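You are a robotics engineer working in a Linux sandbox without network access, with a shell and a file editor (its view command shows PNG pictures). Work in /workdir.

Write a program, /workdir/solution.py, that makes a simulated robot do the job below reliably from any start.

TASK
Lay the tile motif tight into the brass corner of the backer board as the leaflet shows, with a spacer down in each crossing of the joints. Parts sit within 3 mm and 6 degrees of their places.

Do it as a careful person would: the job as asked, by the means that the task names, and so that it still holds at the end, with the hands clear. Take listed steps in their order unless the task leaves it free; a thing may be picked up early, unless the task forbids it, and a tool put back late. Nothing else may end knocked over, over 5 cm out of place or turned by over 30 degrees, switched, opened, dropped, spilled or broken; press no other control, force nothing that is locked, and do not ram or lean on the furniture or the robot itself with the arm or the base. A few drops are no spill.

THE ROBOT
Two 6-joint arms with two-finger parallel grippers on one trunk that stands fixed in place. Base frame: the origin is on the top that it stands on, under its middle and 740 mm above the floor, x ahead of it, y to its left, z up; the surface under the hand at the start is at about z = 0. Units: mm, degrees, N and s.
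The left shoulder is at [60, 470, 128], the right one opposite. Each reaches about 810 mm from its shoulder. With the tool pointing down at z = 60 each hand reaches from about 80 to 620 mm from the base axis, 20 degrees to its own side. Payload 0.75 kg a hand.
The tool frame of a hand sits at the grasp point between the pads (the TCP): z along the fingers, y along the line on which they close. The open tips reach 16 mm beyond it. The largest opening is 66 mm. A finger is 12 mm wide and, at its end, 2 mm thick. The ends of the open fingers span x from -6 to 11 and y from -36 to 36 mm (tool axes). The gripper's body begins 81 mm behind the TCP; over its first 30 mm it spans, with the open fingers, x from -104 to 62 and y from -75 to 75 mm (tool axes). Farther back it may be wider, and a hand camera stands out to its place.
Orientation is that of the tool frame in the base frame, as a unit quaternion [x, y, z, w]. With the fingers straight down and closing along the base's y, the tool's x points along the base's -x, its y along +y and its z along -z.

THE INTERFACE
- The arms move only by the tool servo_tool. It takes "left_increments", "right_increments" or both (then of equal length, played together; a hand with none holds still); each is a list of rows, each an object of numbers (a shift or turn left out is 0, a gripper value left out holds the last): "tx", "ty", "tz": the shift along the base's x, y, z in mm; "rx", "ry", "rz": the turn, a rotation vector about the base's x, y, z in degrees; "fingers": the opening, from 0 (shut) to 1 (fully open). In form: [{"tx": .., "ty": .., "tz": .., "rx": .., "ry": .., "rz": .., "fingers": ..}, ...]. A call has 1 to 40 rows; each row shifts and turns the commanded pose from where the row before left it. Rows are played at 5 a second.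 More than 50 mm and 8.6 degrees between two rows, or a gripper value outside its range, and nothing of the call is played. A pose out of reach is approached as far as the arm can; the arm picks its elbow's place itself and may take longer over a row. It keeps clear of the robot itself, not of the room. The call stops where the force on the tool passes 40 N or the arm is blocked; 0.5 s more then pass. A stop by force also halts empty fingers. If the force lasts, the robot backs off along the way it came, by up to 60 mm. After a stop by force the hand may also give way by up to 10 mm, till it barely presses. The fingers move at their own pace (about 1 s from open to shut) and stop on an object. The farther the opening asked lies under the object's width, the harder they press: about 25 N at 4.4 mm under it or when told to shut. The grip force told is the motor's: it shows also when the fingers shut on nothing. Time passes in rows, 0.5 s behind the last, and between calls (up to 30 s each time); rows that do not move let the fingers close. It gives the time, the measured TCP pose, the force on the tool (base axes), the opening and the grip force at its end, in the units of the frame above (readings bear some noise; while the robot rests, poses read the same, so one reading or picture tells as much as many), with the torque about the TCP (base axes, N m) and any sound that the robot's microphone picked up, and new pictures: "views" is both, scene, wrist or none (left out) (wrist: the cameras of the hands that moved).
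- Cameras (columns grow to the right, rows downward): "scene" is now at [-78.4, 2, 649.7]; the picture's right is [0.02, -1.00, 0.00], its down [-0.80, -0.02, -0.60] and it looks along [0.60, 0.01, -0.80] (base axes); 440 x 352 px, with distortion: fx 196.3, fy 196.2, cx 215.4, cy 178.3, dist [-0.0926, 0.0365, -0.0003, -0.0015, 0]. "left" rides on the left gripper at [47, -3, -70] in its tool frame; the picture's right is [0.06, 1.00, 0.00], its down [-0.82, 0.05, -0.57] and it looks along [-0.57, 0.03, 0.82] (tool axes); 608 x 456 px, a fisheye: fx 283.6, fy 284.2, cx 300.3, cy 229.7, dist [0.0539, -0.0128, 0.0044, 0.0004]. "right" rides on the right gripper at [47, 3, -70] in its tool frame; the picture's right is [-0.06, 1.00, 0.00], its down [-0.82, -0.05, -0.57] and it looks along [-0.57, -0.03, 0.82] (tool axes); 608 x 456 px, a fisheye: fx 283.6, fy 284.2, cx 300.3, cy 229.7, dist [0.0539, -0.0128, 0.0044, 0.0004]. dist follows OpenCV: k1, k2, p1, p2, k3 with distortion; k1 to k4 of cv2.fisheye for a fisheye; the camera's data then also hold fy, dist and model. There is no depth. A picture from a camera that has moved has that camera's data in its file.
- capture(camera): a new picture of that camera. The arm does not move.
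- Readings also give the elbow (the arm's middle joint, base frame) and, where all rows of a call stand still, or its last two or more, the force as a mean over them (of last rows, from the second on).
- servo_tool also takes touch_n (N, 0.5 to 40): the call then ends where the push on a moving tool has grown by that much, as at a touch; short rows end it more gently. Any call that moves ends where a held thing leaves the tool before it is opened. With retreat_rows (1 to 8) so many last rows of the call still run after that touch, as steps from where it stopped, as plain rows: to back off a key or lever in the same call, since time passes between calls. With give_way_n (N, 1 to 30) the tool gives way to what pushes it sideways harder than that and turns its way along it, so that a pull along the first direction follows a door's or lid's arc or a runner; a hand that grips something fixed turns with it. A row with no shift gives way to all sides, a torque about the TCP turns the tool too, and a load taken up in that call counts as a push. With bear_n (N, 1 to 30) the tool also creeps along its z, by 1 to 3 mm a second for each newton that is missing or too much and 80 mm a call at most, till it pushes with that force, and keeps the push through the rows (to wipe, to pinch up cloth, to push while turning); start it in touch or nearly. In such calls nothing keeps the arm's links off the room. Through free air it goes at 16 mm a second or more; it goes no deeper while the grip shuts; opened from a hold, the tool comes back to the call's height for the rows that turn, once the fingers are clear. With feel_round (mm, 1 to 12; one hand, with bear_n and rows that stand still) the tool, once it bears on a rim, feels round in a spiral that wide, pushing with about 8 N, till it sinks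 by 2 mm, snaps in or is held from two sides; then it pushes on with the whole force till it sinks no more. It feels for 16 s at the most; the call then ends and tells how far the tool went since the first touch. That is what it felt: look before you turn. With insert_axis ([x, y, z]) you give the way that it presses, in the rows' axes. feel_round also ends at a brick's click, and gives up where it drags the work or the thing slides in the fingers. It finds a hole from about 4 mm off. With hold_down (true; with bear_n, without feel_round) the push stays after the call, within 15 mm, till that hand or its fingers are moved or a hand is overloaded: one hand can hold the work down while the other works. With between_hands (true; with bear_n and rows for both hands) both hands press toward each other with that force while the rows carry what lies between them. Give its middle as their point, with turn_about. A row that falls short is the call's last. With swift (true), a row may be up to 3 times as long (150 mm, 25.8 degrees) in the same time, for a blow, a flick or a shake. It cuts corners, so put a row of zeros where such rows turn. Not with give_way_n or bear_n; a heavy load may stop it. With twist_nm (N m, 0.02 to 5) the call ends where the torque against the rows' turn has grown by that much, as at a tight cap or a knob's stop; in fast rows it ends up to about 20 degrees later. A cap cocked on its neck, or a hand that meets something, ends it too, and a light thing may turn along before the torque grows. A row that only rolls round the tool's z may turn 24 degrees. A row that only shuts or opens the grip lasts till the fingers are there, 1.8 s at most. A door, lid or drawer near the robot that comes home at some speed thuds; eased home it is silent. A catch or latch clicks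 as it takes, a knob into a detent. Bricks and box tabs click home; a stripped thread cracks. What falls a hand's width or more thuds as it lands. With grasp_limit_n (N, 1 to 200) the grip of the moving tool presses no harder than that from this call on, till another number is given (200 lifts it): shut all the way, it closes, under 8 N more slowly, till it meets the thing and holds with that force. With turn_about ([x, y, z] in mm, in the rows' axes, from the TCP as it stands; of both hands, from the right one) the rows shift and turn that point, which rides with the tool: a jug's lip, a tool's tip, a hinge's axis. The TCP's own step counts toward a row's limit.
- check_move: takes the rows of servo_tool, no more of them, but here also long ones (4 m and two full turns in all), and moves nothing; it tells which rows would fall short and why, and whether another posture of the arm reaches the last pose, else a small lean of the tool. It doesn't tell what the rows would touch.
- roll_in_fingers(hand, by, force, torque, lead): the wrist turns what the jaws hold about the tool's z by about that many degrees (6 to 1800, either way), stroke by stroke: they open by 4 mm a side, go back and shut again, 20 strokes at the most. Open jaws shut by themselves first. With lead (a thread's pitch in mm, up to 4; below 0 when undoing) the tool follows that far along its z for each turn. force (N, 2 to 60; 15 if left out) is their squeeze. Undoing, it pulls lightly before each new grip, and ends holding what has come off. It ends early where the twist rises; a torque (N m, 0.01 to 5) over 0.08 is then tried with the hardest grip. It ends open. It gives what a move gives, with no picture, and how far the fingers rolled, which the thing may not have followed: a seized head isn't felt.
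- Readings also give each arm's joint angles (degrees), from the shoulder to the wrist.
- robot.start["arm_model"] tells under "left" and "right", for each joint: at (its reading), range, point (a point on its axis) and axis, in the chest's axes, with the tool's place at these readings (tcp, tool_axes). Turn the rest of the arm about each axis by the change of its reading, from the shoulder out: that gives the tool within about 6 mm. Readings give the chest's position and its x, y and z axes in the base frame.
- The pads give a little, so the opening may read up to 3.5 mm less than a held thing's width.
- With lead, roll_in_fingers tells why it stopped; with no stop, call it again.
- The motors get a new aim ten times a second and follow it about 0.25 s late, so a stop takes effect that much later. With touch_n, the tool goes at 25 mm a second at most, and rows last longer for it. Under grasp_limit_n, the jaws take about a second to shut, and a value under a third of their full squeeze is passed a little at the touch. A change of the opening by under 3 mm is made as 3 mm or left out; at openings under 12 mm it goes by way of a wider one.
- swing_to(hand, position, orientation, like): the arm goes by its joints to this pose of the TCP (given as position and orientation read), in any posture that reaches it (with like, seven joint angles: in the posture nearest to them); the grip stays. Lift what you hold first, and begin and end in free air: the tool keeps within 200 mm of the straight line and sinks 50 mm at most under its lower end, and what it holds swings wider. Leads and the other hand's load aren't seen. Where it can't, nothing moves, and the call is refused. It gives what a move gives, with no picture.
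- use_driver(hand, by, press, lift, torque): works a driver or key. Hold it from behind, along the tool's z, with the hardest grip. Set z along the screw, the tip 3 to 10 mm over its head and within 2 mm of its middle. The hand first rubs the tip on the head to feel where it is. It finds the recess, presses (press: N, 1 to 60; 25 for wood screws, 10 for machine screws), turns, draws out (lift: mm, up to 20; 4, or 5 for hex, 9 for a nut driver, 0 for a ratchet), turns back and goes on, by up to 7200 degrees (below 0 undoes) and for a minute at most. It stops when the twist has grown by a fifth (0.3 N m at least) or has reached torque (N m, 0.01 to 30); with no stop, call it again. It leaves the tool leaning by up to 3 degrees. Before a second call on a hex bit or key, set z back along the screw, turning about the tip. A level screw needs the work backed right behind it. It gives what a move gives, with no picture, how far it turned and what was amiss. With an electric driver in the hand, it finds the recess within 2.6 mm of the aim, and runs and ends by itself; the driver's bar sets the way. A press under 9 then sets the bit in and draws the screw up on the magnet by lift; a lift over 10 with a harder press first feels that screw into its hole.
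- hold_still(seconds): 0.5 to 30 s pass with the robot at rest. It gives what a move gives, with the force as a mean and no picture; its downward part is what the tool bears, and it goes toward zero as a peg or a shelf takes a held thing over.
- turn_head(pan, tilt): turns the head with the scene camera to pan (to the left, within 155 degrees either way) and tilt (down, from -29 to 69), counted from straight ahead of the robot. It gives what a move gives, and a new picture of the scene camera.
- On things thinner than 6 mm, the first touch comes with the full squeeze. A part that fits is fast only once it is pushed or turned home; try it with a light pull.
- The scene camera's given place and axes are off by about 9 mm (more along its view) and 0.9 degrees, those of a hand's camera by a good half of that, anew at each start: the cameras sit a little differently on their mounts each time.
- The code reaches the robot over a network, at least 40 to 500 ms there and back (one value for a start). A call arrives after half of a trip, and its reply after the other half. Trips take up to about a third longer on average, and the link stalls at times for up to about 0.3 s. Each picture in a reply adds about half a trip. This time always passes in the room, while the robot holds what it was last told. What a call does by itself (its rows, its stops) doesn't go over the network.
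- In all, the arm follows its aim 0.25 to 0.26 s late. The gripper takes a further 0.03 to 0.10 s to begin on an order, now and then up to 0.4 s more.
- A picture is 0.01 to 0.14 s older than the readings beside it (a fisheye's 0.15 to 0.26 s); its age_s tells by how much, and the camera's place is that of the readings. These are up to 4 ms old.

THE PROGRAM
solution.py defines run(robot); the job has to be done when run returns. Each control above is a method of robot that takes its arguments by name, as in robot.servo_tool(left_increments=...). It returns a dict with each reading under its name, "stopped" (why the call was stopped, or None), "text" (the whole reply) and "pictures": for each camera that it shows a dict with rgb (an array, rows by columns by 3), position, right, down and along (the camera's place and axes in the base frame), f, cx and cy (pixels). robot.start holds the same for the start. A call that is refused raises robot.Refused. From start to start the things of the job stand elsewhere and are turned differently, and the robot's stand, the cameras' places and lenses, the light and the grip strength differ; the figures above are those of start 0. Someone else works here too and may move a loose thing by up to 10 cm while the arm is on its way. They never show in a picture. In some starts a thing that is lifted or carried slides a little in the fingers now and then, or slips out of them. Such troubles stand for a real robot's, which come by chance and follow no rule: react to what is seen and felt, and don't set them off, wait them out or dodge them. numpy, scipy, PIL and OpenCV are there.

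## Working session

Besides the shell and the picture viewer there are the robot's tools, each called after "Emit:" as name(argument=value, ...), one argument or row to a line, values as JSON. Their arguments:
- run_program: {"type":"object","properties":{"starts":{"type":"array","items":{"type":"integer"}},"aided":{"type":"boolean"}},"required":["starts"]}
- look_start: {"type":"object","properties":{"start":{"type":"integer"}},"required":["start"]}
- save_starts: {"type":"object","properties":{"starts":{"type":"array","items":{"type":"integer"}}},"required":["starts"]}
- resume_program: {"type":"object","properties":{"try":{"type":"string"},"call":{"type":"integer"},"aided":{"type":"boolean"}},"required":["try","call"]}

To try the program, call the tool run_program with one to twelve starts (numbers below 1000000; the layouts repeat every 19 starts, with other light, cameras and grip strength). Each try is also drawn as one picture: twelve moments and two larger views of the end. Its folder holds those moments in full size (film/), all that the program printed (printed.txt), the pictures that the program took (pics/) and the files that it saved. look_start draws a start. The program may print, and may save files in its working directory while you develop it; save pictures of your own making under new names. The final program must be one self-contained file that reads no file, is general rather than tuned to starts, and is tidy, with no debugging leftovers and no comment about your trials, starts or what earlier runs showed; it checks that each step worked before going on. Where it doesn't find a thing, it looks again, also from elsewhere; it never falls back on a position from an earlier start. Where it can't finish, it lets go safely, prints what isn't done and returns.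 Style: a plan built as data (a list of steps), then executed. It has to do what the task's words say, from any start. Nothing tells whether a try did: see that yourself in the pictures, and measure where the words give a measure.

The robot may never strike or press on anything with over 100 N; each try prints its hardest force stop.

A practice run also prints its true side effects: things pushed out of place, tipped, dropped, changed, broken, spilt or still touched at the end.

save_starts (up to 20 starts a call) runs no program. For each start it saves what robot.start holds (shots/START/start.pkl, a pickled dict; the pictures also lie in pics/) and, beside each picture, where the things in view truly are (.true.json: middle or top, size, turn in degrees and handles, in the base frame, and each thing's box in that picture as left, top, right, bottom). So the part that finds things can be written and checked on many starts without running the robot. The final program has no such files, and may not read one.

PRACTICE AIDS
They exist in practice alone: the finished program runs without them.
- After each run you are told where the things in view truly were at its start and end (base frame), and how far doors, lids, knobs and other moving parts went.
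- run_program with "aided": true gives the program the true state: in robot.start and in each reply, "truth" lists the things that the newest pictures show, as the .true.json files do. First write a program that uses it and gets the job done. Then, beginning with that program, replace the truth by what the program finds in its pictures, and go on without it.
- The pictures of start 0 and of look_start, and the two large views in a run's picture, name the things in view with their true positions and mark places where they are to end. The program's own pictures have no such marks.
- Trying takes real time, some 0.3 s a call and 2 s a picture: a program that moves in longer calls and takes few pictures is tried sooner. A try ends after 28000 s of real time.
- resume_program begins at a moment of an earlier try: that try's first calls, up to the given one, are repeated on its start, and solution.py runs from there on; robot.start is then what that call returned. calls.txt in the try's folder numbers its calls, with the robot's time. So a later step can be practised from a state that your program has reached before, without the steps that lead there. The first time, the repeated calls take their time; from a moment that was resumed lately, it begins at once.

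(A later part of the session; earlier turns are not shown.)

```bash
cd /workdir && wc -l src/* && ls dev
```

```text
  130 src/a_geometry.py
  411 src/b_vision.py
  240 src/c_things.py
  294 src/d_arm.py
  351 src/e_scene.py
  588 src/f_work.py
   36 src/g_plan.py
 2050 total
an1.py
an10.py
an11.py
an12.py
an13.py
an14.py
an15.py
an16.py
an17.py
an2.py
an3.py
an4.py
an5.py
an6.py
an7.py
an8.py
an9.py
build.py
cal.pkl
crop.py
dbg.py
ed.py
exp7.py
handeye.pkl
harness.py
kin.py
lg.py
lib0.py
lib1.py
m1.py
m2.py
m3.py
m4.py
mock.py
mon.py
mont.py
q1.py
q2.py
q3.py
q4.py
q5.py
r1.py
s1.py
s2.py
s3.py
s4.py
s5.py
s6.py
s7.py
s8.py
s9.py
t1.py
t2.py
t3.py
t4.py
t5.py
t6.py
v0.py
```

```bash
cd /workdir && cat src/a_geometry.py src/b_vision.py
```

```text
"""Lays a 3 x 3 tile motif into the brass corner of a backer board and sets its four spacers.

Everything is found by fitting the known shapes of the parts to camera pictures. The same fits
calibrate the arms, whose readings are a few degrees off. Units: mm and degrees, base frame.
"""
import contextlib
import itertools

import cv2
import numpy as np
from scipy.linalg import block_diag
from scipy.ndimage import binary_fill_holes
from scipy.optimize import linear_sum_assignment
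from scipy.spatial.transform import Rotation

# ---------------------------------------------------------------------------------- geometry

UP = np.array([0.0, 0.0, 1.0])
RAD = np.pi / 180


def unit(v):
    v = np.asarray(v, float)
    return v / (np.linalg.norm(v, axis=-1, keepdims=True) + 1e-12)


def wrap(angle, period=360.0):
    return (angle + period / 2) % period - period / 2


def rot_x(a):
    c, s = np.cos(a * RAD), np.sin(a * RAD)
    return np.array([[1.0, 0, 0], [0, c, -s], [0, s, c]])


def rot_y(a):
    c, s = np.cos(a * RAD), np.sin(a * RAD)
    return np.array([[c, 0, s], [0, 1.0, 0], [-s, 0, c]])


def rot_z(a):
    c, s = np.cos(a * RAD), np.sin(a * RAD)
    return np.array([[c, -s, 0], [s, c, 0], [0, 0, 1.0]])


def rot_of(vector):
    return cv2.Rodrigues(np.asarray(vector, float) * RAD)[0]


def vector_of(rot):
    return Rotation.from_matrix(rot).as_rotvec() / RAD


def pose(position=(0, 0, 0), rot=None):
    out = np.eye(4)
    out[:3, 3] = position
    if rot is not None:
        out[:3, :3] = rot
    return out


def inv(frame):
    return pose(-frame[:3, :3].T @ frame[:3, 3], frame[:3, :3].T)


def apply(frame, points):
    return np.asarray(points, float) @ frame[:3, :3].T + frame[:3, 3]


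def shifted(frame, by):
    return pose(frame[:3, 3] + by, frame[:3, :3])


def from_twist(twist):
    return pose(twist[:3], rot_of(twist[3:]))


def to_twist(frame):
    return np.r_[frame[:3, 3], vector_of(frame[:3, :3])]


def step_between(a, b):
    """The shift and the turn, both in base axes, that take pose a to pose b."""
    return np.r_[b[:3, 3] - a[:3, 3], vector_of(b[:3, :3] @ a[:3, :3].T)]


def stepped(frame, step):
    return pose(frame[:3, 3] + step[:3], rot_of(step[3:]) @ frame[:3, :3])


def yaw_of(frame):
    return np.arctan2(frame[1, 0] - frame[0, 1], frame[0, 0] + frame[1, 1]) / RAD


def tilt_of(frame):
    return np.arccos(np.clip(frame[2, 2], -1, 1)) / RAD


def flat(x, y, z, yaw):
    return pose((x, y, z), rot_z(yaw))


def pointing_down(yaw, lean=0.0):
    """Tool axes: the hand camera faces along yaw, and the fingers lean that way by lean."""
    return rot_z(yaw) @ rot_y(180 - lean)


def grid(*axes):
    return np.stack(np.meshgrid(*axes, indexing="ij"), -1).reshape(-1, len(axes))


def variance(*sigmas):
    return np.diag(np.square(np.hstack(sigmas), dtype=float))


def box_distance(points, low, high):
    """Signed distance of points from an axis-aligned box."""
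    d = np.maximum(np.asarray(low) - points, points - np.asarray(high))
    return np.linalg.norm(np.maximum(d, 0), axis=-1) + np.minimum(d.max(-1), 0)


def box_hides(eye, points, low, high):
    """Whether an axis-aligned box lies between the eye and each of the points."""
    ray = points - eye
    ray = np.where(np.abs(ray) < 1e-9, 1e-9, ray)
    a, b = (np.asarray(low) - eye) / ray, (np.asarray(high) - eye) / ray
    near, far = np.minimum(a, b).max(-1), np.maximum(a, b).min(-1)
    return (near < far) & (far > 0) & (near < 1 - 0.5 / np.linalg.norm(ray, axis=-1))


# ---------------------------------------------------------------------------------- pictures

TABLE_RGB = np.array([115.0, 130.0, 100.0])


def above(x, level, soft):
    return np.clip((x - level) / (2 * soft) + 0.5, 0, 1)


def below(x, level, soft):
    return 1 - above(x, level, soft)


# How well a colour fits each class, from r = log(R/G), b = log(B/G) and the brightness l,
# in a picture that is balanced on the green of the table.
COLOURS = {
    "blue": lambda r, b, l: above(b - r, 0.26, 0.08) * above(b, 0.1, 0.06) * above(r, -0.6, 0.1),
    "teal": lambda r, b, l: below(r, -0.36, 0.1) * below(b, 0.1, 0.08) * above(b - r, 0.1, 0.1),
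    "yellow": lambda r, b, l: below(b, -0.68, 0.12) * below(r, 0.5, 0.08) * above(r, 0.03, 0.05)
    * below(b + 1.3 * r, -0.3, 0.12),
    "orange": lambda r, b, l: above(r + 0.35 * b, 0.2, 0.06) * below(b + 0.3 * r, 0.02, 0.06),
    "table": lambda r, b, l: below(r, 0.5, 0.08) * above(r, -0.35, 0.08) * below(b, -0.15, 0.05),
    "wood": lambda r, b, l: above(r, 0.09, 0.03) * below(r, 0.48, 0.08) * below(b, -0.22, 0.05)
    * above(b + 1.3 * r, -0.35, 0.12),
    "grey": lambda r, b, l: neutral(r, b) * above(l, 0.55, 0.15) * below(l, 1.75, 0.2),
    "white": lambda r, b, l: neutral(r, b) * (0.6 * above(l, 0.8, 0.15) + 0.4 * above(l, 1.4, 0.2)),
    "dark": lambda r, b, l: below(np.hypot(r - 0.03, b + 0.04), 0.2, 0.08) * below(l, 0.85, 0.2),
}


def neutral(r, b):
    return below(np.abs(r - 0.04), 0.09, 0.04) * below(np.abs(b + 0.07), 0.16, 0.05)


def colour_fit(name, rgb):
    c = np.log(rgb + 8)
    return COLOURS[name](c[..., 0] - c[..., 1], c[..., 2] - c[..., 1], rgb[..., 1] / TABLE_RGB[1])


class View:
    """A picture with its lens, its camera's pose and what the robot itself hides in it."""

    def __init__(self, picture, gain=None):
        self.focal = np.array([picture["f"], picture["fy"]])
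        self.middle = np.array([picture["cx"], picture["cy"]])
        self.dist = np.asarray(picture["dist"], float)
        self.fisheye = picture["model"] == "fisheye"
        axes = np.array([picture["right"], picture["down"], picture["along"]], float).T
        self.pose = pose(picture["position"], Rotation.from_matrix(axes).as_matrix())
        raw = np.asarray(picture["rgb"], np.float32)[..., :3]
        self.gain = self.balance(raw, gain)
        self.rgb = (raw * self.gain).astype(np.float32)
        self.hidden = np.zeros(raw.shape[:2], np.float32)
        if self.fisheye:
            self.hidden[:] = 1
            cv2.circle(self.hidden, tuple(int(v) for v in self.middle), 312, 0, -1)
        self.maps = {}

    @staticmethod
    def balance(raw, earlier):
        c = raw[::3, ::3].reshape(-1, 3) + 1
        r, b = np.log(c[:, 0] / c[:, 1]), np.log(c[:, 2] / c[:, 1])
        table = c[(r < -0.04) & (r > -0.3) & (b < -0.14) & (b > -0.5) & (c[:, 1] > 45)]
        if earlier is not None and len(table) < 3000:
            return earlier
        if len(table) < 30:
            return np.ones(3)
        hue = np.median(table / table[:, 1:2], axis=0)
        return TABLE_RGB / (hue * np.percentile(table[:, 1], 60))

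    def colour(self, name, blur=1):
        """How well each pixel fits a colour class."""
        if (name, blur) not in self.maps:
            self.maps[name, blur] = (colour_fit(name, self.rgb).astype(np.float32) if blur == 1
                                     else cv2.blur(self.colour(name), (blur, blur)))
        return self.maps[name, blur]

    def pixels(self, p):
        """Pixels of points given in the camera's frame."""
        k = self.dist
        if self.fisheye:
            radius = np.hypot(p[..., 0], p[..., 1]) + 1e-9
            angle = np.arctan2(radius, p[..., 2])
            s = angle * angle
            bent = angle * (1 + s * (k[0] + s * (k[1] + s * (k[2] + s * k[3]))))
            return p[..., :2] * (bent / radius)[..., None] * self.focal + self.middle
        depth = np.maximum(p[..., 2], 1.0)
        x, y = np.clip(p[..., 0] / depth, -3, 3), np.clip(p[..., 1] / depth, -3, 3)
        s = x * x + y * y
        g = 1 + s * (k[0] + s * (k[1] + s * k[4]))
        bent = np.stack([x * g + 2 * k[2] * x * y + k[3] * (s + 2 * x * x),
                         y * g + k[2] * (s + 2 * y * y) + 2 * k[3] * x * y], -1)
        return bent * self.focal + self.middle

    @property
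    def eye(self):
        return self.pose[:3, 3]

    def scale_at(self, point):
        """Pixels to the millimetre at a point."""
        return self.focal[0] / np.linalg.norm(point - self.eye)

    def project(self, points):
        return self.pixels(apply(inv(self.pose), points))

    def rays(self, pixels):
        """Unit directions of pixels in the base frame."""
        d = (np.asarray(pixels, float).reshape(-1, 2) - self.middle) / self.focal
        if self.fisheye:
            k, bent = self.dist, np.linalg.norm(d, axis=1) + 1e-9
            angle = bent
            for _ in range(8):
                s = angle * angle
                angle = bent / (1 + s * (k[0] + s * (k[1] + s * (k[2] + s * k[3]))))
            local = np.c_[d * (np.sin(angle) / bent)[:, None], np.cos(angle)]
        else:
            local = np.c_[d, np.ones(len(d))]
            for _ in range(12):
                local[:, :2] += d - (self.pixels(local) - self.middle) / self.focal
        return unit(local) @ self.pose[:3, :3].T

    def on_plane(self, pixels, height):
        rays = self.rays(pixels)
        reach = (height - self.pose[2, 3]) / np.minimum(rays[:, 2], -0.02)
        return self.pose[:3, 3] + rays * reach[:, None]

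    @staticmethod
    def sample(image, pixels, outside=0.0):
        uv = np.asarray(pixels, np.float32)
        if not uv.size:
            return np.zeros(uv.shape[:-1] + image.shape[2:])
        rows = uv.reshape(-1, uv.shape[-2], 2)
        out = cv2.remap(image, rows[..., 0], rows[..., 1], cv2.INTER_LINEAR,
                        borderMode=cv2.BORDER_CONSTANT, borderValue=(outside,) * 3)
        return out.reshape(uv.shape[:-1] + image.shape[2:])

    def shows(self, pixels):
        return self.sample(self.hidden, pixels, 1.0) < 0.05

    def hide(self, points, margin=2):
        """Masks the convex hull of points."""
        hull = cv2.convexHull(np.clip(self.project(points), -999, 1999).astype(np.float32))
        hull = hull.round().astype(np.int32)
        cv2.fillConvexPoly(self.hidden, hull, 1)
        cv2.polylines(self.hidden, [hull], True, 1, 2 * margin + 1)


# ---------------------------------------------------------------------------------- edge fits

class Body:
    """A rigid thing, which may ride on a parent.

    doubt is the covariance of its shift and turn in the parent's axes, before a fit and after.
    """

    boxes = ()
    fringe = 0.0

    def __init__(self, frame, parent=None):
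        self.parent = parent
        self.pose = frame
        self.doubt = self.doubt_after = np.zeros((6, 6))
        self.seen = self.expected = self.match = 0
        self.sides = {}

    @property
    def pose(self):
        return self.local if self.parent is None else self.parent.pose @ self.local

    @pose.setter
    def pose(self, frame):
        self.local = frame if self.parent is None else inv(self.parent.pose) @ frame

    @property
    def position(self):
        return self.pose[:3, 3]

    @property
    def share(self):
        """The part of its expected edges that the last fit found."""
        return self.seen / max(self.expected, 1)

    def ride_on(self, parent):
        frame = self.pose
        self.parent = parent
        self.pose = frame

    def lines(self, eye):
        """The edges seen from the eye: (from, to, inward direction, colour within, name)."""
        return []

    def samples(self, view):
        """Own points along the edges, their pixels, outward normals, colours and edge names."""
        frame = self.pose
        a, b, within, colours, names = map(np.array, zip(*self.lines(apply(inv(frame), view.eye))))
        ends = view.project(apply(frame, [a, (a + b) / 2, b]))
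        length = np.linalg.norm(np.diff(ends, axis=0), axis=2).sum(0)
        counts = np.clip(length / 4, 3, 45).astype(int)
        margins = np.minimum(0.3, 3 / np.maximum(length, 1))
        along = np.concatenate([np.linspace(m, 1 - m, n) for m, n in zip(margins, counts)])
        line = np.repeat(np.arange(len(a)), counts)
        points = a[line] + along[:, None] * (b - a)[line]
        uv, ahead, inside = view.project(
            apply(frame, [points, points + 0.1 * unit(b - a)[line], points + 0.1 * within[line]]))
        normal = unit(ahead - uv)[:, ::-1] * (1, -1)
        normal *= -np.sign((normal * (inside - uv)).sum(1))[:, None]
        return points, uv, normal, colours[line], names[line]

    def play(self, view, points, found, normal):
        """By how many pixels the edges that were found may fairly miss their samples."""
        return np.zeros(len(points))

    def distance(self, points):
        local = apply(inv(self.pose), points)
        return np.min([box_distance(local, *box) for box in self.boxes], axis=0)

    def hides(self, eye, points):
        to_local = inv(self.pose)
        eye, points = apply(to_local, eye), apply(to_local, points)
        return np.any([box_hides(eye, points, *box) for box in self.boxes], axis=0)


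def rectangle(half_x, half_y):
    return [(-half_x, -half_y), (half_x, -half_y), (half_x, half_y), (-half_x, half_y)]


def outline(eye, corners, top, foot, colours, grazing=0.0):
    """Silhouette lines of an upright prism whose corners run anticlockwise.

    The foot of a face that is seen at a slope under grazing is left out.
    """
    lines = []
    colours = [colours] * len(corners) if isinstance(colours, str) else colours
    for i, (a, b) in enumerate(zip(corners, corners[1:] + corners[:1])):
        inward = unit([a[1] - b[1], b[0] - a[0], 0])
        outside = (a - eye[:2]) @ inward[:2]
        if not 0 < outside < grazing * (eye[2] - foot):
            z = foot if outside > 0 else top
            lines.append(((*a, z), (*b, z), inward, colours[i], str(i)))
    return lines


def edge_samples(view, body, others=()):
    """The samples of a body's edges that nothing hides."""
    samples = body.samples(view)
    points, uv, normal = samples[:3]
    keep = view.shows(uv + 2 * normal) & view.shows(uv - 2 * normal)
    lifted = apply(body.pose, points) + UP * 0.7
    for other in others:
        if other is not body:
            keep &= ~other.hides(view.eye, lifted)
    return [values[keep] for values in samples]


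def match_edges(view, uv, normal, colours, window):
    """Looks along each normal for the border of the colour within. Gives offsets and weights."""
    if not len(uv):
        return np.zeros(0), np.zeros(0)
    pad = 4
    offsets = np.arange(-window - pad, window + pad + 1)
    at = uv[:, None] + offsets[None, :, None] * normal[:, None]
    side = np.c_[normal[:, 1], -normal[:, 0]][:, None] * 1.2
    rgb = sum(view.sample(view.rgb, at + k * side) for k in (-1, 0, 1)) / 3
    count = 2 * window + 1

    def part(values, k):
        return values[:, pad + k:pad + k + count]

    inner, outer = (part(rgb, -2) + part(rgb, -3)) / 2, (part(rgb, 2) + part(rgb, 3)) / 2
    change = np.linalg.norm(np.log(inner + 15) - np.log(outer + 15), axis=-1)
    way = unit(inner - outer)
    slope = [((part(rgb, k - 1) - part(rgb, k + 1)) * way).sum(-1) for k in (-1, 0, 1)]
    score = above(change, 0.22, 0.14) * ((slope[1] >= slope[0]) & (slope[1] > slope[2]))
    score *= np.clip(slope[1] / (np.linalg.norm(inner - outer, axis=-1) + 1e-6), 0, 0.7) / 0.7
    free = view.shows(at)
    score *= part(free, -2) & part(free, 2)
    for name in set(colours):
        rows = colours == name
        alike = colour_fit(name, outer[rows])
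        brighter = inner[rows][..., 1] > outer[rows][..., 1]
        if name == "white":
            alike = np.where(brighter, 0.3 * alike, 1.0)
        elif name in ("wood", "grey"):
            alike = np.where(inner[rows][..., 1] > 1.25 * outer[rows][..., 1], 0.3 * alike, alike)
        elif name == "dark":
            alike = np.where(brighter, alike, 0.3 * alike)
        score[rows] *= colour_fit(name, inner[rows]) * (1 - 0.9 * alike)
    best = (score * np.exp(-0.5 * (offsets[pad:-pad] / (window + 0.5)) ** 2)).argmax(1)
    rows = np.arange(len(uv))
    before, peak, after = (s[rows, best] for s in slope)
    fine = np.clip(0.5 * (before - after) / np.minimum(before - 2 * peak + after, -1e-6), -1, 1)
    return best - window + fine, above(score[rows, best], 0.25, 0.15)


def fit(view, bodies, windows, blockers=(), prior=None, pivot=None, guess=()):
    """Moves the bodies, and with a prior also the camera, onto the picture's edges.

    prior is the covariance of the camera's step about the pivot and of the first bodies' steps,
    and guess what these begin as. Gives all the steps and their covariance.
    """
    pivot = view.eye.copy() if pivot is None else pivot
    doubt = block_diag(np.zeros((6, 6)), *(body.doubt for body in bodies))
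    if prior is not None:
        doubt[:len(prior), :len(prior)] = prior
    belief = np.linalg.inv(doubt + 1e-8 * np.eye(len(doubt)))
    first, first_camera = [b.local for b in bodies], view.pose
    state = np.r_[guess, np.zeros(len(doubt) - len(guess))].reshape(-1, 6)

    def take_steps():
        view.pose = pose(pivot) @ from_twist(state[0]) @ pose(-pivot) @ first_camera
        for moved, frame, step in zip(bodies, first, state[1:]):
            moved.local = stepped(frame, step)

    take_steps()
    for window in windows:
        matches = []
        for body in bodies:
            points, uv, normal, colours, names = edge_samples(view, body, [*bodies, *blockers])
            reach = max(window, int(body.fringe * view.scale_at(body.position)))
            offset, weight = match_edges(view, uv, normal, colours, reach)
            found = uv + offset[:, None] * normal
            play = body.play(view, points, found, normal)
            matches.append((points, found, normal, weight, play, names, names[:, None] == names))
        for scale in np.maximum(window * np.array([1.0, 0.6, 0.35, 0.2]), 0.6):
            stiffness, pull = belief.copy(), -belief @ state.ravel()
            for body, (points, found, normal, weight, play, names, alike) in zip(bodies, matches):
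                world = apply(body.pose, points)
                local = apply(inv(view.pose), world)
                uv = view.pixels(local)
                miss = ((found - uv) * normal).sum(1)
                slope = ((view.pixels(local + 0.01 * np.eye(3)[:, None]) - uv) * normal).sum(2).T
                slope = slope @ view.pose[:3, :3].T / 0.01
                rows = np.zeros((len(points),) + state.shape)
                rows[:, 0] = -np.c_[slope, np.cross(world - pivot - state[0, :3], slope) * RAD]
                mover = body
                while mover in bodies:
                    axes = np.eye(3) if mover.parent is None else mover.parent.pose[:3, :3]
                    turn = np.cross(world - mover.position, slope) * RAD
                    rows[:, 1 + bodies.index(mover)] = np.c_[slope @ axes, turn @ axes]
                    mover = mover.parent
                rows = rows.reshape(len(points), state.size)
                w = weight / (1 + (miss / (scale + play)) ** 2) ** 2
                w /= 0.3 + (0.03 + 0.3 * play ** 2) * (alike @ w) + 0.1 * scale ** 2
                stiffness += rows.T @ (rows * w[:, None])
                pull += rows.T @ (miss * w)
                good = (weight > 0.3) & (np.abs(miss) < 1.2 + play)
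                body.seen, body.expected = int(good.sum()), len(points)
                body.sides = {name: int(good[names == name].sum()) for name in set(names)}
            state += np.linalg.solve(stiffness, pull).reshape(state.shape)
            take_steps()
    covariance = np.linalg.inv(stiffness)
    for i, body in enumerate(bodies, 1):
        body.doubt_after = covariance[6 * i:6 * i + 6, 6 * i:6 * i + 6]
    return state.ravel(), covariance


def contrast(view, at, normal, colours, reach):
    """How much better each sample's colour fits within its edge than outside, and if it shows."""
    inner, outer = at - normal * reach, at + normal * reach
    gain = np.zeros(at.shape[:-1])
    for name in set(colours):
        rows, image = colours == name, view.colour(name, int(reach) | 1)
        gain[:, rows] = view.sample(image, inner[:, rows]) - view.sample(image, outer[:, rows])
    shown = view.shows(inner) & view.shows(outer)
    return gain * shown, shown


def gathered(view, bodies, blockers, count):
    """About so many samples of the bodies' edges: base-frame points, normals and colours."""
    samples = [edge_samples(view, body, [*bodies, *blockers]) for body in bodies]
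    points = np.vstack([apply(body.pose, own[0]) for body, own in zip(bodies, samples)])
    some = slice(None, None, max(len(points) // count, 1))
    return [points[some]] + [np.concatenate([own[k] for own in samples])[some] for k in (2, 3)]


def search(view, bodies, frames, span, step, blockers=()):
    """Tries the first body, with its riders, at these poses, each shifted level by up to span.

    Gives the best pose near each of them, the best first.
    """
    first, found = bodies[0].local, []
    steps = np.arange(-round(span / step), round(span / step) + 1) * step
    shifts = grid(steps, steps, [0.0])
    for frame in frames:
        bodies[0].pose = frame
        points, normal, colours = gathered(view, bodies, blockers, 40 * len(bodies))
        score = np.zeros(1)
        if len(points) >= 8:
            reach = max(step * view.scale_at(frame[:3, 3]), 1.5)
            gain, shown = contrast(view, view.project(points + shifts[:, None]), normal, colours, reach)
            score = gain.sum(1) / (shown.sum(1) + 10)
        found.append((score.max(), shifted(frame, shifts[score.argmax()])))
    bodies[0].local = first
    return [frame for _, frame in sorted(found, key=lambda pair: -pair[0])]


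def align(view, bodies, prior, pivot):
    """Draws steps of the camera about the pivot, and gives those that suit the picture best."""
    points, normal, colours = gathered(view, bodies, (), 150)
    chance, belief = np.random.default_rng(0), np.linalg.inv(prior)
    best = np.zeros((1, 6))
    for spread, reach in ((1.2, 12), (0.5, 7), (0.25, 4), (0.12, 3)):
        steps = chance.multivariate_normal(np.zeros(6), prior * spread ** 2, 1500)
        steps += best[np.arange(len(steps)) % len(best)]
        rots = Rotation.from_rotvec(steps[:, 3:] * RAD).as_matrix()
        at = view.project((points - pivot - steps[:, None, :3]) @ rots + pivot)
        score = contrast(view, at, normal, colours, reach)[0].sum(1) - ((steps @ belief) * steps).sum(1) / 2
        best = steps[np.argsort(-score)[:10]]
    return best[0]
```

```bash
cd /workdir && cat src/c_things.py src/d_arm.py
```

```text
# ---------------------------------------------------------------------------------- the things

TIP = np.array([3.6, 0.0, 16.3])
TILE, TILE_HEIGHT, PITCH = 50.0, 10.0, 53.0
BACKER_TOP, RAIL_TOP, RAIL = 26.0, 36.0, 78.5
DISC, KNOB, KNOB_TOP, BLADE, BLADE_DEPTH = 13.0, 6.0, 17.0, 8.0, 7.0


def finger_section(height):
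    """The x span of a finger, and its y span outward from the jaw, at a height above its tip."""
    return ((TIP[0] - 5 - 0.358 * height, TIP[0] + 5 + 0.205 * height),
            (0.098 * height - 0.07, 1.43 + 0.42 * height))


def finger_corner(opening, side, height, i, j):
    xs, ys = finger_section(height)
    return (xs[i], side * (opening / 2 + ys[j]), TIP[2] - height)


def finger_points(opening, sides=(-1, 1)):
    """Points on the fingers, in the tool frame."""
    points = []
    for height in (0, 3, 6, 9, 12, 16, 20, 25, 30, 36, 44, 52, 62, 74, 86):
        (x0, x1), ys = finger_section(height)
        points += [(x, side * (opening / 2 + y), TIP[2] - height)
                   for x in np.linspace(x0, x1, 4) for y in ys for side in sides]
    return np.array(points)


# The slide rail, the motor's housing, the camera and the wrist, in the tool frame.
HAND_POINTS = np.vstack([grid(np.linspace(-35, 30, 3), np.linspace(-75, 75, 7), (-81, -111)),
                         grid((-104, -75, -45), (-35, 0, 35), (-95, -135)),
                         grid((45, 66), (-24, 0, 24), (-67, -100)),
                         grid((-45, 45), (-45, 45), (-150, -200))])


class Fingers(Body):
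    """Both fingers of a hand, in the tool frame."""

    def __init__(self, frame, opening):
        super().__init__(frame)
        self.opening = opening

    def lines(self, eye):
        lines = []
        for side in (-1, 1):
            for a, b, within, name in (((0, 0, 0), (55, 0, 0), (1, 0, 0), "far"),
                                       ((0, 0, 0), (0, 1, 0), (0, 0, -1), "end"),
                                       ((0, 1, 1), (32, 1, 1), (0, -side, 0), "near")):
                lines.append((finger_corner(self.opening, side, *a),
                              finger_corner(self.opening, side, *b), within, "dark", f"{name}{side}"))
        return lines

    def mask(self, view):
        heights = (0, 10, 20, 30, 40, 50, 60, 72, 85)
        for side in (-1, 1):
            for span in zip(heights, heights[1:]):
                points = [finger_corner(self.opening, side, height, i, j)
                          for height in span for i in (0, 1) for j in (0, 1)]
                if span[0] >= 40:
                    points += [(x, y + side * 40, z) for x, y, z in points]
                view.hide(apply(self.pose, points))


class Board(Body):
    """A board, with its frame on the table under its middle."""

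    def __init__(self, frame, half_x, half_y, height, colour):
        super().__init__(frame)
        self.corners, self.height, self.colour = rectangle(half_x, half_y), height, colour
        self.boxes = [((-half_x, -half_y, 0), (half_x, half_y, height))]
        self.vertices = grid(*zip(*self.boxes[0]))

    def lines(self, eye):
        return outline(eye, self.corners, self.height, self.height, self.colour)

    def within(self, points):
        """How far points lie inside its outline, seen from above."""
        return -box_distance(apply(inv(self.pose), points)[..., :2], *self.corners[::2])


class Rails(Body):
    """The brass corner, at -x, +y of the backer board on which it rides."""

    OUTER = RAIL + 12
    boxes = [((-OUTER, RAIL, BACKER_TOP), (100, OUTER, RAIL_TOP)),
             ((-OUTER, -100, BACKER_TOP), (-RAIL, OUTER, RAIL_TOP))]

    def lines(self, eye):
        inner, outer = RAIL + 0.15, self.OUTER - 0.15
        corners = [(-outer, -99.7), (-inner, -99.7), (-inner, inner), (99.7, inner), (99.7, outer),
                   (-outer, outer)]
        return outline(eye, corners, RAIL_TOP + 0.1, BACKER_TOP, "yellow", grazing=0.4)

    def mask(self, view, margin):
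        for low, high in self.boxes:
            along = np.subtract(high, low) * (np.subtract(high, low) > 50) / 8
            for i in range(8):
                view.hide(apply(self.pose, grid(*zip(low + i * along, high - (7 - i) * along))), margin)


class Tile(Body):
    """A tile, with its frame at the middle of its face. A corner tile is white at -x, +y."""

    fringe = 1.5
    boxes = [((-25, -25, -TILE_HEIGHT), (25, 25, 0))]
    vertices = grid((-25, 25), (-25, 25), (-TILE_HEIGHT, 0))
    hull = grid(np.linspace(-25, 25, 5), np.linspace(-25, 25, 5), (-TILE_HEIGHT, 0))

    def __init__(self, frame, kind):
        super().__init__(frame)
        self.kind, self.slot = kind, None

    def lines(self, eye):
        colours = ["blue", "blue", "white", "white"] if self.kind == "corner" else self.kind
        lines = outline(eye, rectangle(25, 25), 0, -self.fringe / 2, colours)
        if self.kind == "corner":
            lines.append(((-22, -22, 0), (22, 22, 0), unit([1, -1, 0]), "blue", "split"))
        return lines

    def play(self, view, points, found, normal):
        """The glaze runs a little way down the sides, and it may glint along the face's rim."""
        scale = view.scale_at(self.position)
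        side, face = view.project(apply(self.pose, [points, points * (1, 1, 0)]))
        across = np.array([-3, 2, 3 + 1.3 * scale])[:, None, None] * normal
        inner, rim, beyond = view.sample(view.rgb, found + across).min(-1)
        glints = rim > 1.3 * np.maximum(inner, beyond) + 10
        return np.abs(((side - face) * normal).sum(1)) + 1.2 * scale * glints

    def mask(self, view, margin=2):
        view.hide(apply(self.pose, self.hull), margin)

    def left_at(self, frame):
        """Its like, as it comes to rest when it is let go of at a pose."""
        return Tile(frame, self.kind)

    def rate(self, view, blockers=()):
        """How well it explains a view to which it has just been fitted, from 0 to 1."""
        return self.share


def ring(radius, z, count=24):
    angles = np.arange(count) * 2 * np.pi / count
    return np.c_[radius * np.cos(angles), radius * np.sin(angles), np.full(count, z)]


class Spacer(Body):
    """A spacer, with its frame under the middle of its disc and its knob along z."""

    kind, slot = "spacer", None
    blade = np.vstack([grid((-BLADE, BLADE), (-1.2, 1.2), (0, 1.6 - BLADE_DEPTH)),
                       grid((-BLADE, BLADE), (-0.2, 0.2), [-BLADE_DEPTH])])
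    parts = {"disc": np.vstack([ring(DISC, 0, 32), ring(DISC, 2, 32)]),
             "knob": np.vstack([ring(KNOB, 2), ring(KNOB, KNOB_TOP - 1), ring(KNOB - 1, KNOB_TOP)]),
             "blade x": blade, "blade y": blade[:, [1, 0, 2]]}
    vertices = hull = np.vstack(list(parts.values()))

    def samples(self, view):
        frame, found = self.pose, []
        pixels = {name: view.project(apply(frame, part)).astype(np.float32)
                  for name, part in self.parts.items()}
        order = {name: cv2.convexHull(uv, returnPoints=False).ravel() for name, uv in pixels.items()}
        rims = {name: pixels[name][order[name]] for name in pixels}
        normals = {name: unit(np.roll(rim, -1, 0) - rim)[:, ::-1] * (1, -1)
                   for name, rim in rims.items()}
        for name, rim in rims.items():
            sides = np.linalg.norm(np.roll(rim, -1, 0) - rim, axis=1) + 1e-6
            ends = np.cumsum(sides)
            count = int(np.clip(ends[-1] / (1.5 if "blade" in name else 2.5), 8, 90))
            at = (np.arange(count) + 0.5) * ends[-1] / count
            side = np.searchsorted(ends, at)
            along = (1 - (ends[side] - at) / sides[side])[:, None]
            corners = self.parts[name][order[name]]
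            points = corners[side] + along * (np.roll(corners, -1, 0) - corners)[side]
            uv = view.project(apply(frame, points))
            keep = np.ones(count, bool)
            for other in set(rims) - {name}:
                for probe in (uv, uv + 2.5 * normals[name][side]):
                    keep &= ((probe[:, None] - rims[other]) * normals[other]).sum(2).max(1) > 0.5
            quarter = (np.arctan2(*normals[name][side].T) // (np.pi / 2)).astype(int)
            found.append((points[keep], uv[keep], normals[name][side][keep],
                          np.full(count, "orange")[keep],
                          np.array([f"{name} {k}" for k in quarter])[keep]))
        return [np.concatenate(values) for values in zip(*found)]

    def distance(self, points):
        local = apply(inv(self.pose), points)
        flat_points = np.stack([np.hypot(local[..., 0], local[..., 1]), local[..., 2]], -1)
        drums = [(DISC, 0, 2), (BLADE, -BLADE_DEPTH, 0), (KNOB, 2, KNOB_TOP)]
        return np.min([box_distance(flat_points, (-r, a), (r, b)) for r, a, b in drums], axis=0)

    def hides(self, eye, points):
        middle = apply(self.pose, (0, 0, 4))
        rays = unit(points - eye)
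        reach = rays @ (middle - eye)
        near = np.linalg.norm(eye + rays * reach[:, None] - middle, axis=1) < DISC + 3
        return near & (reach < np.linalg.norm(points - eye, axis=1) + DISC)

    def mask(self, view, margin=2):
        for part in self.parts.values():
            view.hide(apply(self.pose, part), margin)

    def left_at(self, frame):
        """Its like, as it comes to rest when it is let go of at a pose."""
        tilt = 0 if tilt_of(frame) < 15 else 54.5 if tilt_of(frame) < 68 else 116
        rot = rot_z(np.arctan2(frame[1, 2], frame[0, 2]) / RAD) @ rot_y(tilt)
        return Spacer(resting(self.vertices, rot, *frame[:2, 3], apply(frame, self.vertices)[:, 2].min()))

    def rate(self, view, blockers=()):
        """How well its silhouette and its edges suit the orange round it, from 0 to 1."""
        middle = view.project(apply(self.pose, (0, 0, 4)))
        half = int(24 * view.scale_at(self.position))
        corner = middle.round() - half
        pixels = corner + grid(np.arange(2 * half), np.arange(2 * half))[:, ::-1]
        drawn = np.zeros((2 * half, 2 * half), np.uint8)
        for part in self.parts.values():
            points = apply(self.pose, part)
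            for other in blockers:
                if other is not self and other.distance(self.position) < 40:
                    points = points[~other.hides(view.eye, points + UP)]
            if len(points) > 2:
                uv = cv2.convexHull((view.project(points) - corner).astype(np.float32))
                cv2.fillConvexPoly(drawn, (uv * 16).astype(np.int32), 255, shift=4)
        rows = pixels.reshape(2 * half, 2 * half, 2)
        shown, orange = view.shows(rows), view.sample(view.colour("orange"), rows)
        both = np.minimum(drawn / 255, orange)[shown].sum()
        return 0.75 * both / (np.maximum(drawn / 255, orange)[shown].sum() + 1) + 0.25 * self.share


# A spacer stands on its cross or its knob, or lies on its rim and one blade, two blades or its knob.
SPACER_RESTS = ([rot_z(a) @ rot_y(tilt) for tilt in (0, 180) for a in range(0, 90, 18)]
                + [rot_z(a) @ rot_y(tilt) @ rot_z(spin) for a in range(0, 360, 15)
                   for tilt, spin in ((44.4, 45), (54.5, 0), (116, 0), (116, 30), (116, 60))])


def resting(vertices, rot, x, y, height):
    """The pose in which a thing that is turned by rot touches a level top."""
    return pose((x, y, height - (vertices @ rot[2]).min()), rot)


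# ---------------------------------------------------------------------------------- the arms

JOINTS = [0, 1, 3, 4, 5, 6]
UPPER_ARM_BEND = 11.31
STRAIGHTEST_ELBOW = 36.0


class Trouble(Exception):
    """A step did not work out."""


class Linkage:
    """The geometry of one arm, in closed form."""

    def __init__(self, start, side):
        model = start["arm_model"][side]
        points = np.array(model["point"], float)
        self.sign = 1 if side == "right" else -1
        self.shoulder = points[1] + start["chest position"]
        self.lengths = np.linalg.norm(np.diff([*points[[1, 3, 5]], model["tcp"]], axis=0), axis=1)
        self.limits = np.array(model["range"], float)[JOINTS] + (7, -7)
        self.limits[2, 0] = STRAIGHTEST_ELBOW

    def chain(self, q):
        """The tool's pose, and each joint's axis and a point on it."""
        s, (upper, fore, hand) = self.sign, self.lengths
        waist = rot_z(s * q[0])
        elbow = self.shoulder + waist @ rot_y(q[1] + UPPER_ARM_BEND)[:, 2] * upper
        forearm = waist @ rot_y(q[1] + q[2])
        wrist = elbow + forearm[:, 2] * fore
        rolled = forearm @ rot_z(s * q[3])
        tool = rolled @ rot_y(q[4]) @ rot_z(s * q[5])
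        axes = [s * UP, waist[:, 1], waist[:, 1], s * forearm[:, 2], rolled[:, 1], s * tool[:, 2]]
        return (pose(wrist + tool[:, 2] * hand, tool), np.array(axes),
                np.array([self.shoulder, self.shoulder, elbow, wrist, wrist, wrist]))

    def tool(self, q):
        return self.chain(q)[0]

    def jacobian(self, q):
        tool, axes, points = self.chain(q)
        return np.c_[np.cross(axes, tool[:3, 3] - points) * RAD, axes].T

    def loads(self, q):
        """The weight that each joint bears, about 1 at the most."""
        tool, axes, points = self.chain(q)
        shoulder, _, elbow, wrist = points[:4]
        middles = np.array([shoulder + elbow, elbow + wrist, 1.3 * wrist + 0.7 * tool[:3, 3]]) / 2
        borne = np.array([[0, 0, 0], [1, 0.9, 1], [0, 0.9, 1], [0, 0, 1], [0, 0, 1], [0, 0, 0]])
        lever = borne @ middles - borne.sum(1)[:, None] * points
        return (np.cross(lever, -UP) * axes).sum(1) / (1, 1000, 500, 70, 70, 1)

    def solve(self, frame):
        """The elbow-up joint angles for a pose, with the arm straight if it is too far."""
        s, (upper, fore, hand) = self.sign, self.lengths
        w = frame[:3, 3] - frame[:3, 2] * hand - self.shoulder
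        span = np.clip(np.linalg.norm(w), 50, upper + fore - 0.01)
        bearing = np.arctan2(w[1], w[0]) / RAD
        lift = np.arccos((upper ** 2 + span ** 2 - fore ** 2) / (2 * upper * span))
        q1 = (np.arctan2(np.hypot(w[0], w[1]), w[2]) - lift) / RAD - UPPER_ARM_BEND
        inner = np.arccos((upper ** 2 + fore ** 2 - span ** 2) / (2 * upper * fore)) / RAD
        q2 = 180 - inner + UPPER_ARM_BEND
        m = (rot_z(bearing) @ rot_y(q1 + q2)).T @ frame[:3, :3]
        return np.array([s * bearing, q1, q2, s * np.arctan2(m[1, 2], m[0, 2]) / RAD,
                         np.arccos(np.clip(m[2, 2], -1, 1)) / RAD,
                         s * np.arctan2(m[2, 1], -m[2, 0]) / RAD])

    def allows(self, q):
        return bool(np.all((q > self.limits[:, 0]) & (q < self.limits[:, 1])) and q[4] > 12)


class Servo:
    """Learns how far the joints come to rest from their aim, by friction and by their load."""

    def __init__(self, linkage):
        self.linkage = linkage
        # Shift and turn from the motors' aim to the command; friction; its growth; sag.
        self.terms = np.r_[0, 0, -8.3, 0.9 * linkage.sign, 0.75, 0,
                           0.12, 0.45, 0.27, 0.12, 0.2, 0.17, 0.9, 0.2, -1.5, -0.5, -0.3, -0.1]
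        self.doubt = np.diag(np.r_[1, 1, 1.5, [0.15] * 3, 0.05, 0.15, 0.08, 0.05, 0.06, 0.06,
                                   0.2, 0.1, 0.2, 0.2, 0.3, 0.2] ** 2)

    def rows(self, q, ways):
        load = self.linkage.loads(q)
        return np.c_[np.diag(ways), np.diag(ways * np.abs(load))[:, 1:3], np.diag(load)[:, 1:5]]

    def lag(self, q, ways):
        return self.rows(q, ways) @ self.terms[6:]

    def command(self, aim):
        return shifted(self.linkage.tool(aim), self.terms[:3]) @ pose(rot=rot_of(self.terms[3:6]))

    def aim(self, command):
        return self.linkage.solve(shifted(command, -self.terms[:3]) @ pose(rot=rot_of(-self.terms[3:6])))

    def learn(self, command, q, ways):
        """Takes in where the joints that have just slid, in these ways, came to rest."""
        slid, aim = ways != 0, self.aim(command)
        back = np.linalg.inv(self.linkage.jacobian(aim))
        rows = np.c_[back[:, :3], back[:, 3:] @ command[:3, :3], self.rows(q, ways)][slid]
        miss = (aim - q - self.lag(q, ways))[slid]
        spread = rows @ self.doubt @ rows.T + np.diag(0.2 ** 2 + miss ** 2 / 4)
        gain = self.doubt @ rows.T @ np.linalg.inv(spread)
        self.terms = self.terms + gain @ miss
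        self.doubt = self.doubt - gain @ rows @ self.doubt


class Arm:
    """One arm. Its poses are true ones: the readings, corrected by what its camera has shown."""

    LEVERS = np.array([9.0, 8.0, 6.0, 3.5, 3.5, 0.6])
    FULL_OPENING = 66.0

    def __init__(self, robot, side):
        self.robot, self.side = robot, side
        self.linkage = Linkage(robot.start, side)
        self.servo = Servo(self.linkage)
        self.offsets = np.zeros(12)
        self.rest_error = (np.eye(4), np.zeros(6))
        self.extra_lag = np.zeros((3, 6))
        self.ways = np.zeros(6, int)
        self.held = self.gain = None
        self.held_width = self.push_error = 0.0
        self.parked = False
        self.take(robot.start)
        self.command = self.reading
        self.camera = inv(self.reading) @ View(self.picture).pose

    def take(self, reply):
        """Takes in a reply's readings."""
        def value(name):
            return np.array(reply[f"{self.side}_{name}"], float)

        self.reading = pose(value("position"), Rotation.from_quat(value("orientation")).as_matrix())
        q, noise = value("joint angles")[JOINTS], np.repeat((0.1, 0.12), 3)
        rows = self.linkage.jacobian(q) / noise[:, None]
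        miss = step_between(self.linkage.tool(q), self.reading) / noise
        self.q = q + np.linalg.solve(rows.T @ rows + np.eye(6) / 0.035 ** 2, rows.T @ miss)
        self.opening, self.grip_force = float(value("opening")), float(value("grip_force"))
        self.lift_force = value("wrist_force")[2]
        self.picture = (reply.get("pictures") or {}).get(self.side)
        self.pose = stepped(self.model(), self.error_near(self.model()))

    def bend(self, q):
        """How far the joints truly lie from their readings."""
        sag = np.zeros(6)
        sag[[1, 2, 4]] = self.offsets[9:]
        return self.offsets[:6] + sag * self.linkage.loads(q)

    def model(self, q=None):
        q = self.q if q is None else q
        return shifted(self.linkage.tool(q + self.bend(q)), self.offsets[6:9])

    def model_rows(self):
        """How the tool's pose changes with each offset."""
        rows = self.linkage.jacobian(self.q + self.bend(self.q))
        return np.c_[rows, np.eye(6)[:, :3], (rows * self.linkage.loads(self.q))[:, [1, 2, 4]]]

    def error_near(self, frame):
        """What the last picture left unexplained, as far as it still holds at a pose."""
        where, error = self.rest_error
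        return error * np.exp(-np.sum((step_between(where, frame) / np.repeat((90, 40), 3)) ** 2))

    def saw_itself_at(self, frame):
        self.rest_error = (frame, step_between(self.model(), frame))
        self.pose = frame

    def joints_for(self, frame):
        frame = shifted(stepped(frame, -self.error_near(frame)), -self.offsets[6:9])
        q = self.linkage.solve(frame)
        return q - self.bend(q - self.offsets[:6])

    def strain(self, frame):
        """What a pose costs the arm: little in the middle of its range, infinite outside."""
        q = self.joints_for(frame)
        if not self.linkage.allows(q):
            return np.inf
        room = np.minimum(q - self.linkage.limits[:, 0], self.linkage.limits[:, 1] - q)
        return np.sum(np.clip(1 - room / (10, 10, 25, 20, 15, 15), 0, 1) ** 2) + (q[3] / 120) ** 2

    def play(self, aims, opening=None, rest=2, look=False):
        """Sends the motors through these aims."""
        commands = [self.command] + [self.servo.command(aim) for aim in aims]
        steps = []
        for step in map(step_between, commands, commands[1:]):
            parts = int(np.linalg.norm(step[3:]) / 20) + 1
            steps += [step / parts] * parts
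        steps += [np.zeros(6)] * rest
        self.command, self.parked = commands[-1], False
        for first in range(0, len(steps), 40):
            self.send(steps[first:first + 40], opening, look and first + 40 >= len(steps))

    def send(self, steps, opening, look):
        rows = [dict(zip(("tx", "ty", "tz", "rx", "ry", "rz"), map(float, step))) for step in steps]
        if opening is not None:
            rows[0]["fingers"] = float(np.clip(opening / self.FULL_OPENING, 0, 1))
        call = {f"{self.side}_increments": rows}
        if np.any(np.linalg.norm(np.reshape(steps, (-1, 2, 3)), axis=2) > (49, 8.4)):
            call["swift"] = True
        if look:
            call["views"] = "wrist"
        reply = self.robot.servo_tool(**call)
        self.take(reply)
        if reply["stopped"] or "out of reach" in reply["text"]:
            self.command = self.reading
            self.servo.doubt[:6, :6] += np.diag(np.repeat((6.0, 1.0), 3) ** 2)
            raise Trouble(f"the {self.side} arm stopped short: {reply['stopped'] or 'out of reach'}")

    def drive(self, path, **options):
        """Takes the joints along a path, with the aims leading by what friction and load need."""
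        start, aim, aims, at = self.q, self.servo.aim(self.command), [], self.q
        self.extra_lag *= np.exp(-np.sum((path[-1] - start) ** 2) / 30 ** 2)
        driven = np.zeros(6, bool)
        for q in path:
            moves = np.abs(q - at) * self.LEVERS > 0.15
            self.ways = np.where(moves, np.sign(q - at), self.ways).astype(int)
            driven |= moves
            at = np.where(moves, q, at)
            lead = q + self.servo.lag(q, self.ways) + self.extra_lag[self.ways, range(6)]
            if not driven[1]:
                aim[1] = (q + self.servo.lag(q, 0.4 * self.ways))[1]
            aims.append(np.where(driven, lead, aim))
        self.play(aims, **options)
        if self.lift_force < 7:
            slid = (self.q - start) * self.ways > 1.0
            self.servo.learn(self.command, self.q, self.ways * slid)
            lag = self.servo.aim(self.command) - self.q - self.servo.lag(self.q, self.ways)
            change = 0.35 * driven * (lag - self.extra_lag[self.ways, range(6)])
            self.extra_lag[self.ways, range(6)] += change
            self.extra_lag[-self.ways, range(6)] += 0.4 * change

    def path(self, frames, step):
        """The joint angles that take the tool in straight lines through these poses."""
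        path, last = [], self.q
        for frame in frames:
            goal = self.joints_for(frame)
            a, b = self.linkage.tool(last)[:3, 3], self.linkage.tool(goal)[:3, 3]
            count = int(max(np.linalg.norm(b - a) / step, np.abs(goal - last).max() * 2.5 / step)) + 1
            for share in np.arange(1, count + 1) / count:
                q = last + share * (goal - last)
                for _ in range(2):
                    rows, miss = self.linkage.jacobian(q)[:3, :3], a + share * (b - a) - self.linkage.tool(q)[:3, 3]
                    q[:3] += np.linalg.solve(rows.T @ rows + 0.2 * np.eye(3), rows.T @ miss)
                path.append(q)
            path[-1] = last = goal
        return path

    def move(self, *frames, step=12.0, **options):
        self.drive(self.path(frames, step), **options)

    def nudge(self, frame, point=TIP, slack=1.5, step=5.0, **options):
        """A short move that brings one point of the tool exactly to its place at a pose.

        It spares the shoulder, whose friction is high, where that turns the tool by under slack.
        """
        lever = self.pose[:3, :3] @ point
        rows = self.linkage.jacobian(self.q + self.bend(self.q))
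        rows[:3] += np.cross(rows[3:].T * RAD, lever).T
        miss = np.r_[apply(frame, point) - apply(self.pose, point), step_between(self.pose, frame)[3:]]
        weights = np.array([10, 10, 10, 1, 1, 3.0])
        change = np.linalg.solve(rows, miss)
        others = [0, 2, 3, 4, 5]
        spared = np.zeros(6)
        spared[others] = np.linalg.lstsq(rows[:, others] * weights[:, None], miss * weights, None)[0]
        if np.linalg.norm((rows @ spared - miss)[3:]) < slack:
            change = spared
        count = int(max(np.linalg.norm(miss[:3]) / step, np.abs(change).max() / 5)) + 1
        self.drive([self.q + change * k / count for k in range(1, count + 1)], **options)

    def miss(self, frame, point=TIP):
        return apply(frame, point) - apply(self.pose, point)

    def settle(self, frame, level, upright, point=TIP, tries=7):
        """Nudges till a point of the tool is within these tolerances. Tells whether it is."""
        for left in range(tries, -1, -1):
            miss = self.miss(frame, point)
            if np.hypot(miss[0], miss[1]) < level and abs(miss[2]) < upright:
                return True
            if left:
                self.nudge(frame, point)
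        return False

    def set_fingers(self, opening, look=False):
        self.play([], opening=opening, rest=2, look=look)

    def grips(self, width):
        return self.grip_force > 5 and -5 < self.opening - width < 2.5

    def points(self, opening=None):
        """Points on the fingers and on what they hold, in the tool frame."""
        points = finger_points(self.opening if opening is None else opening)
        return np.vstack([points, apply(self.held.local, self.held.hull)]) if self.held else points
```

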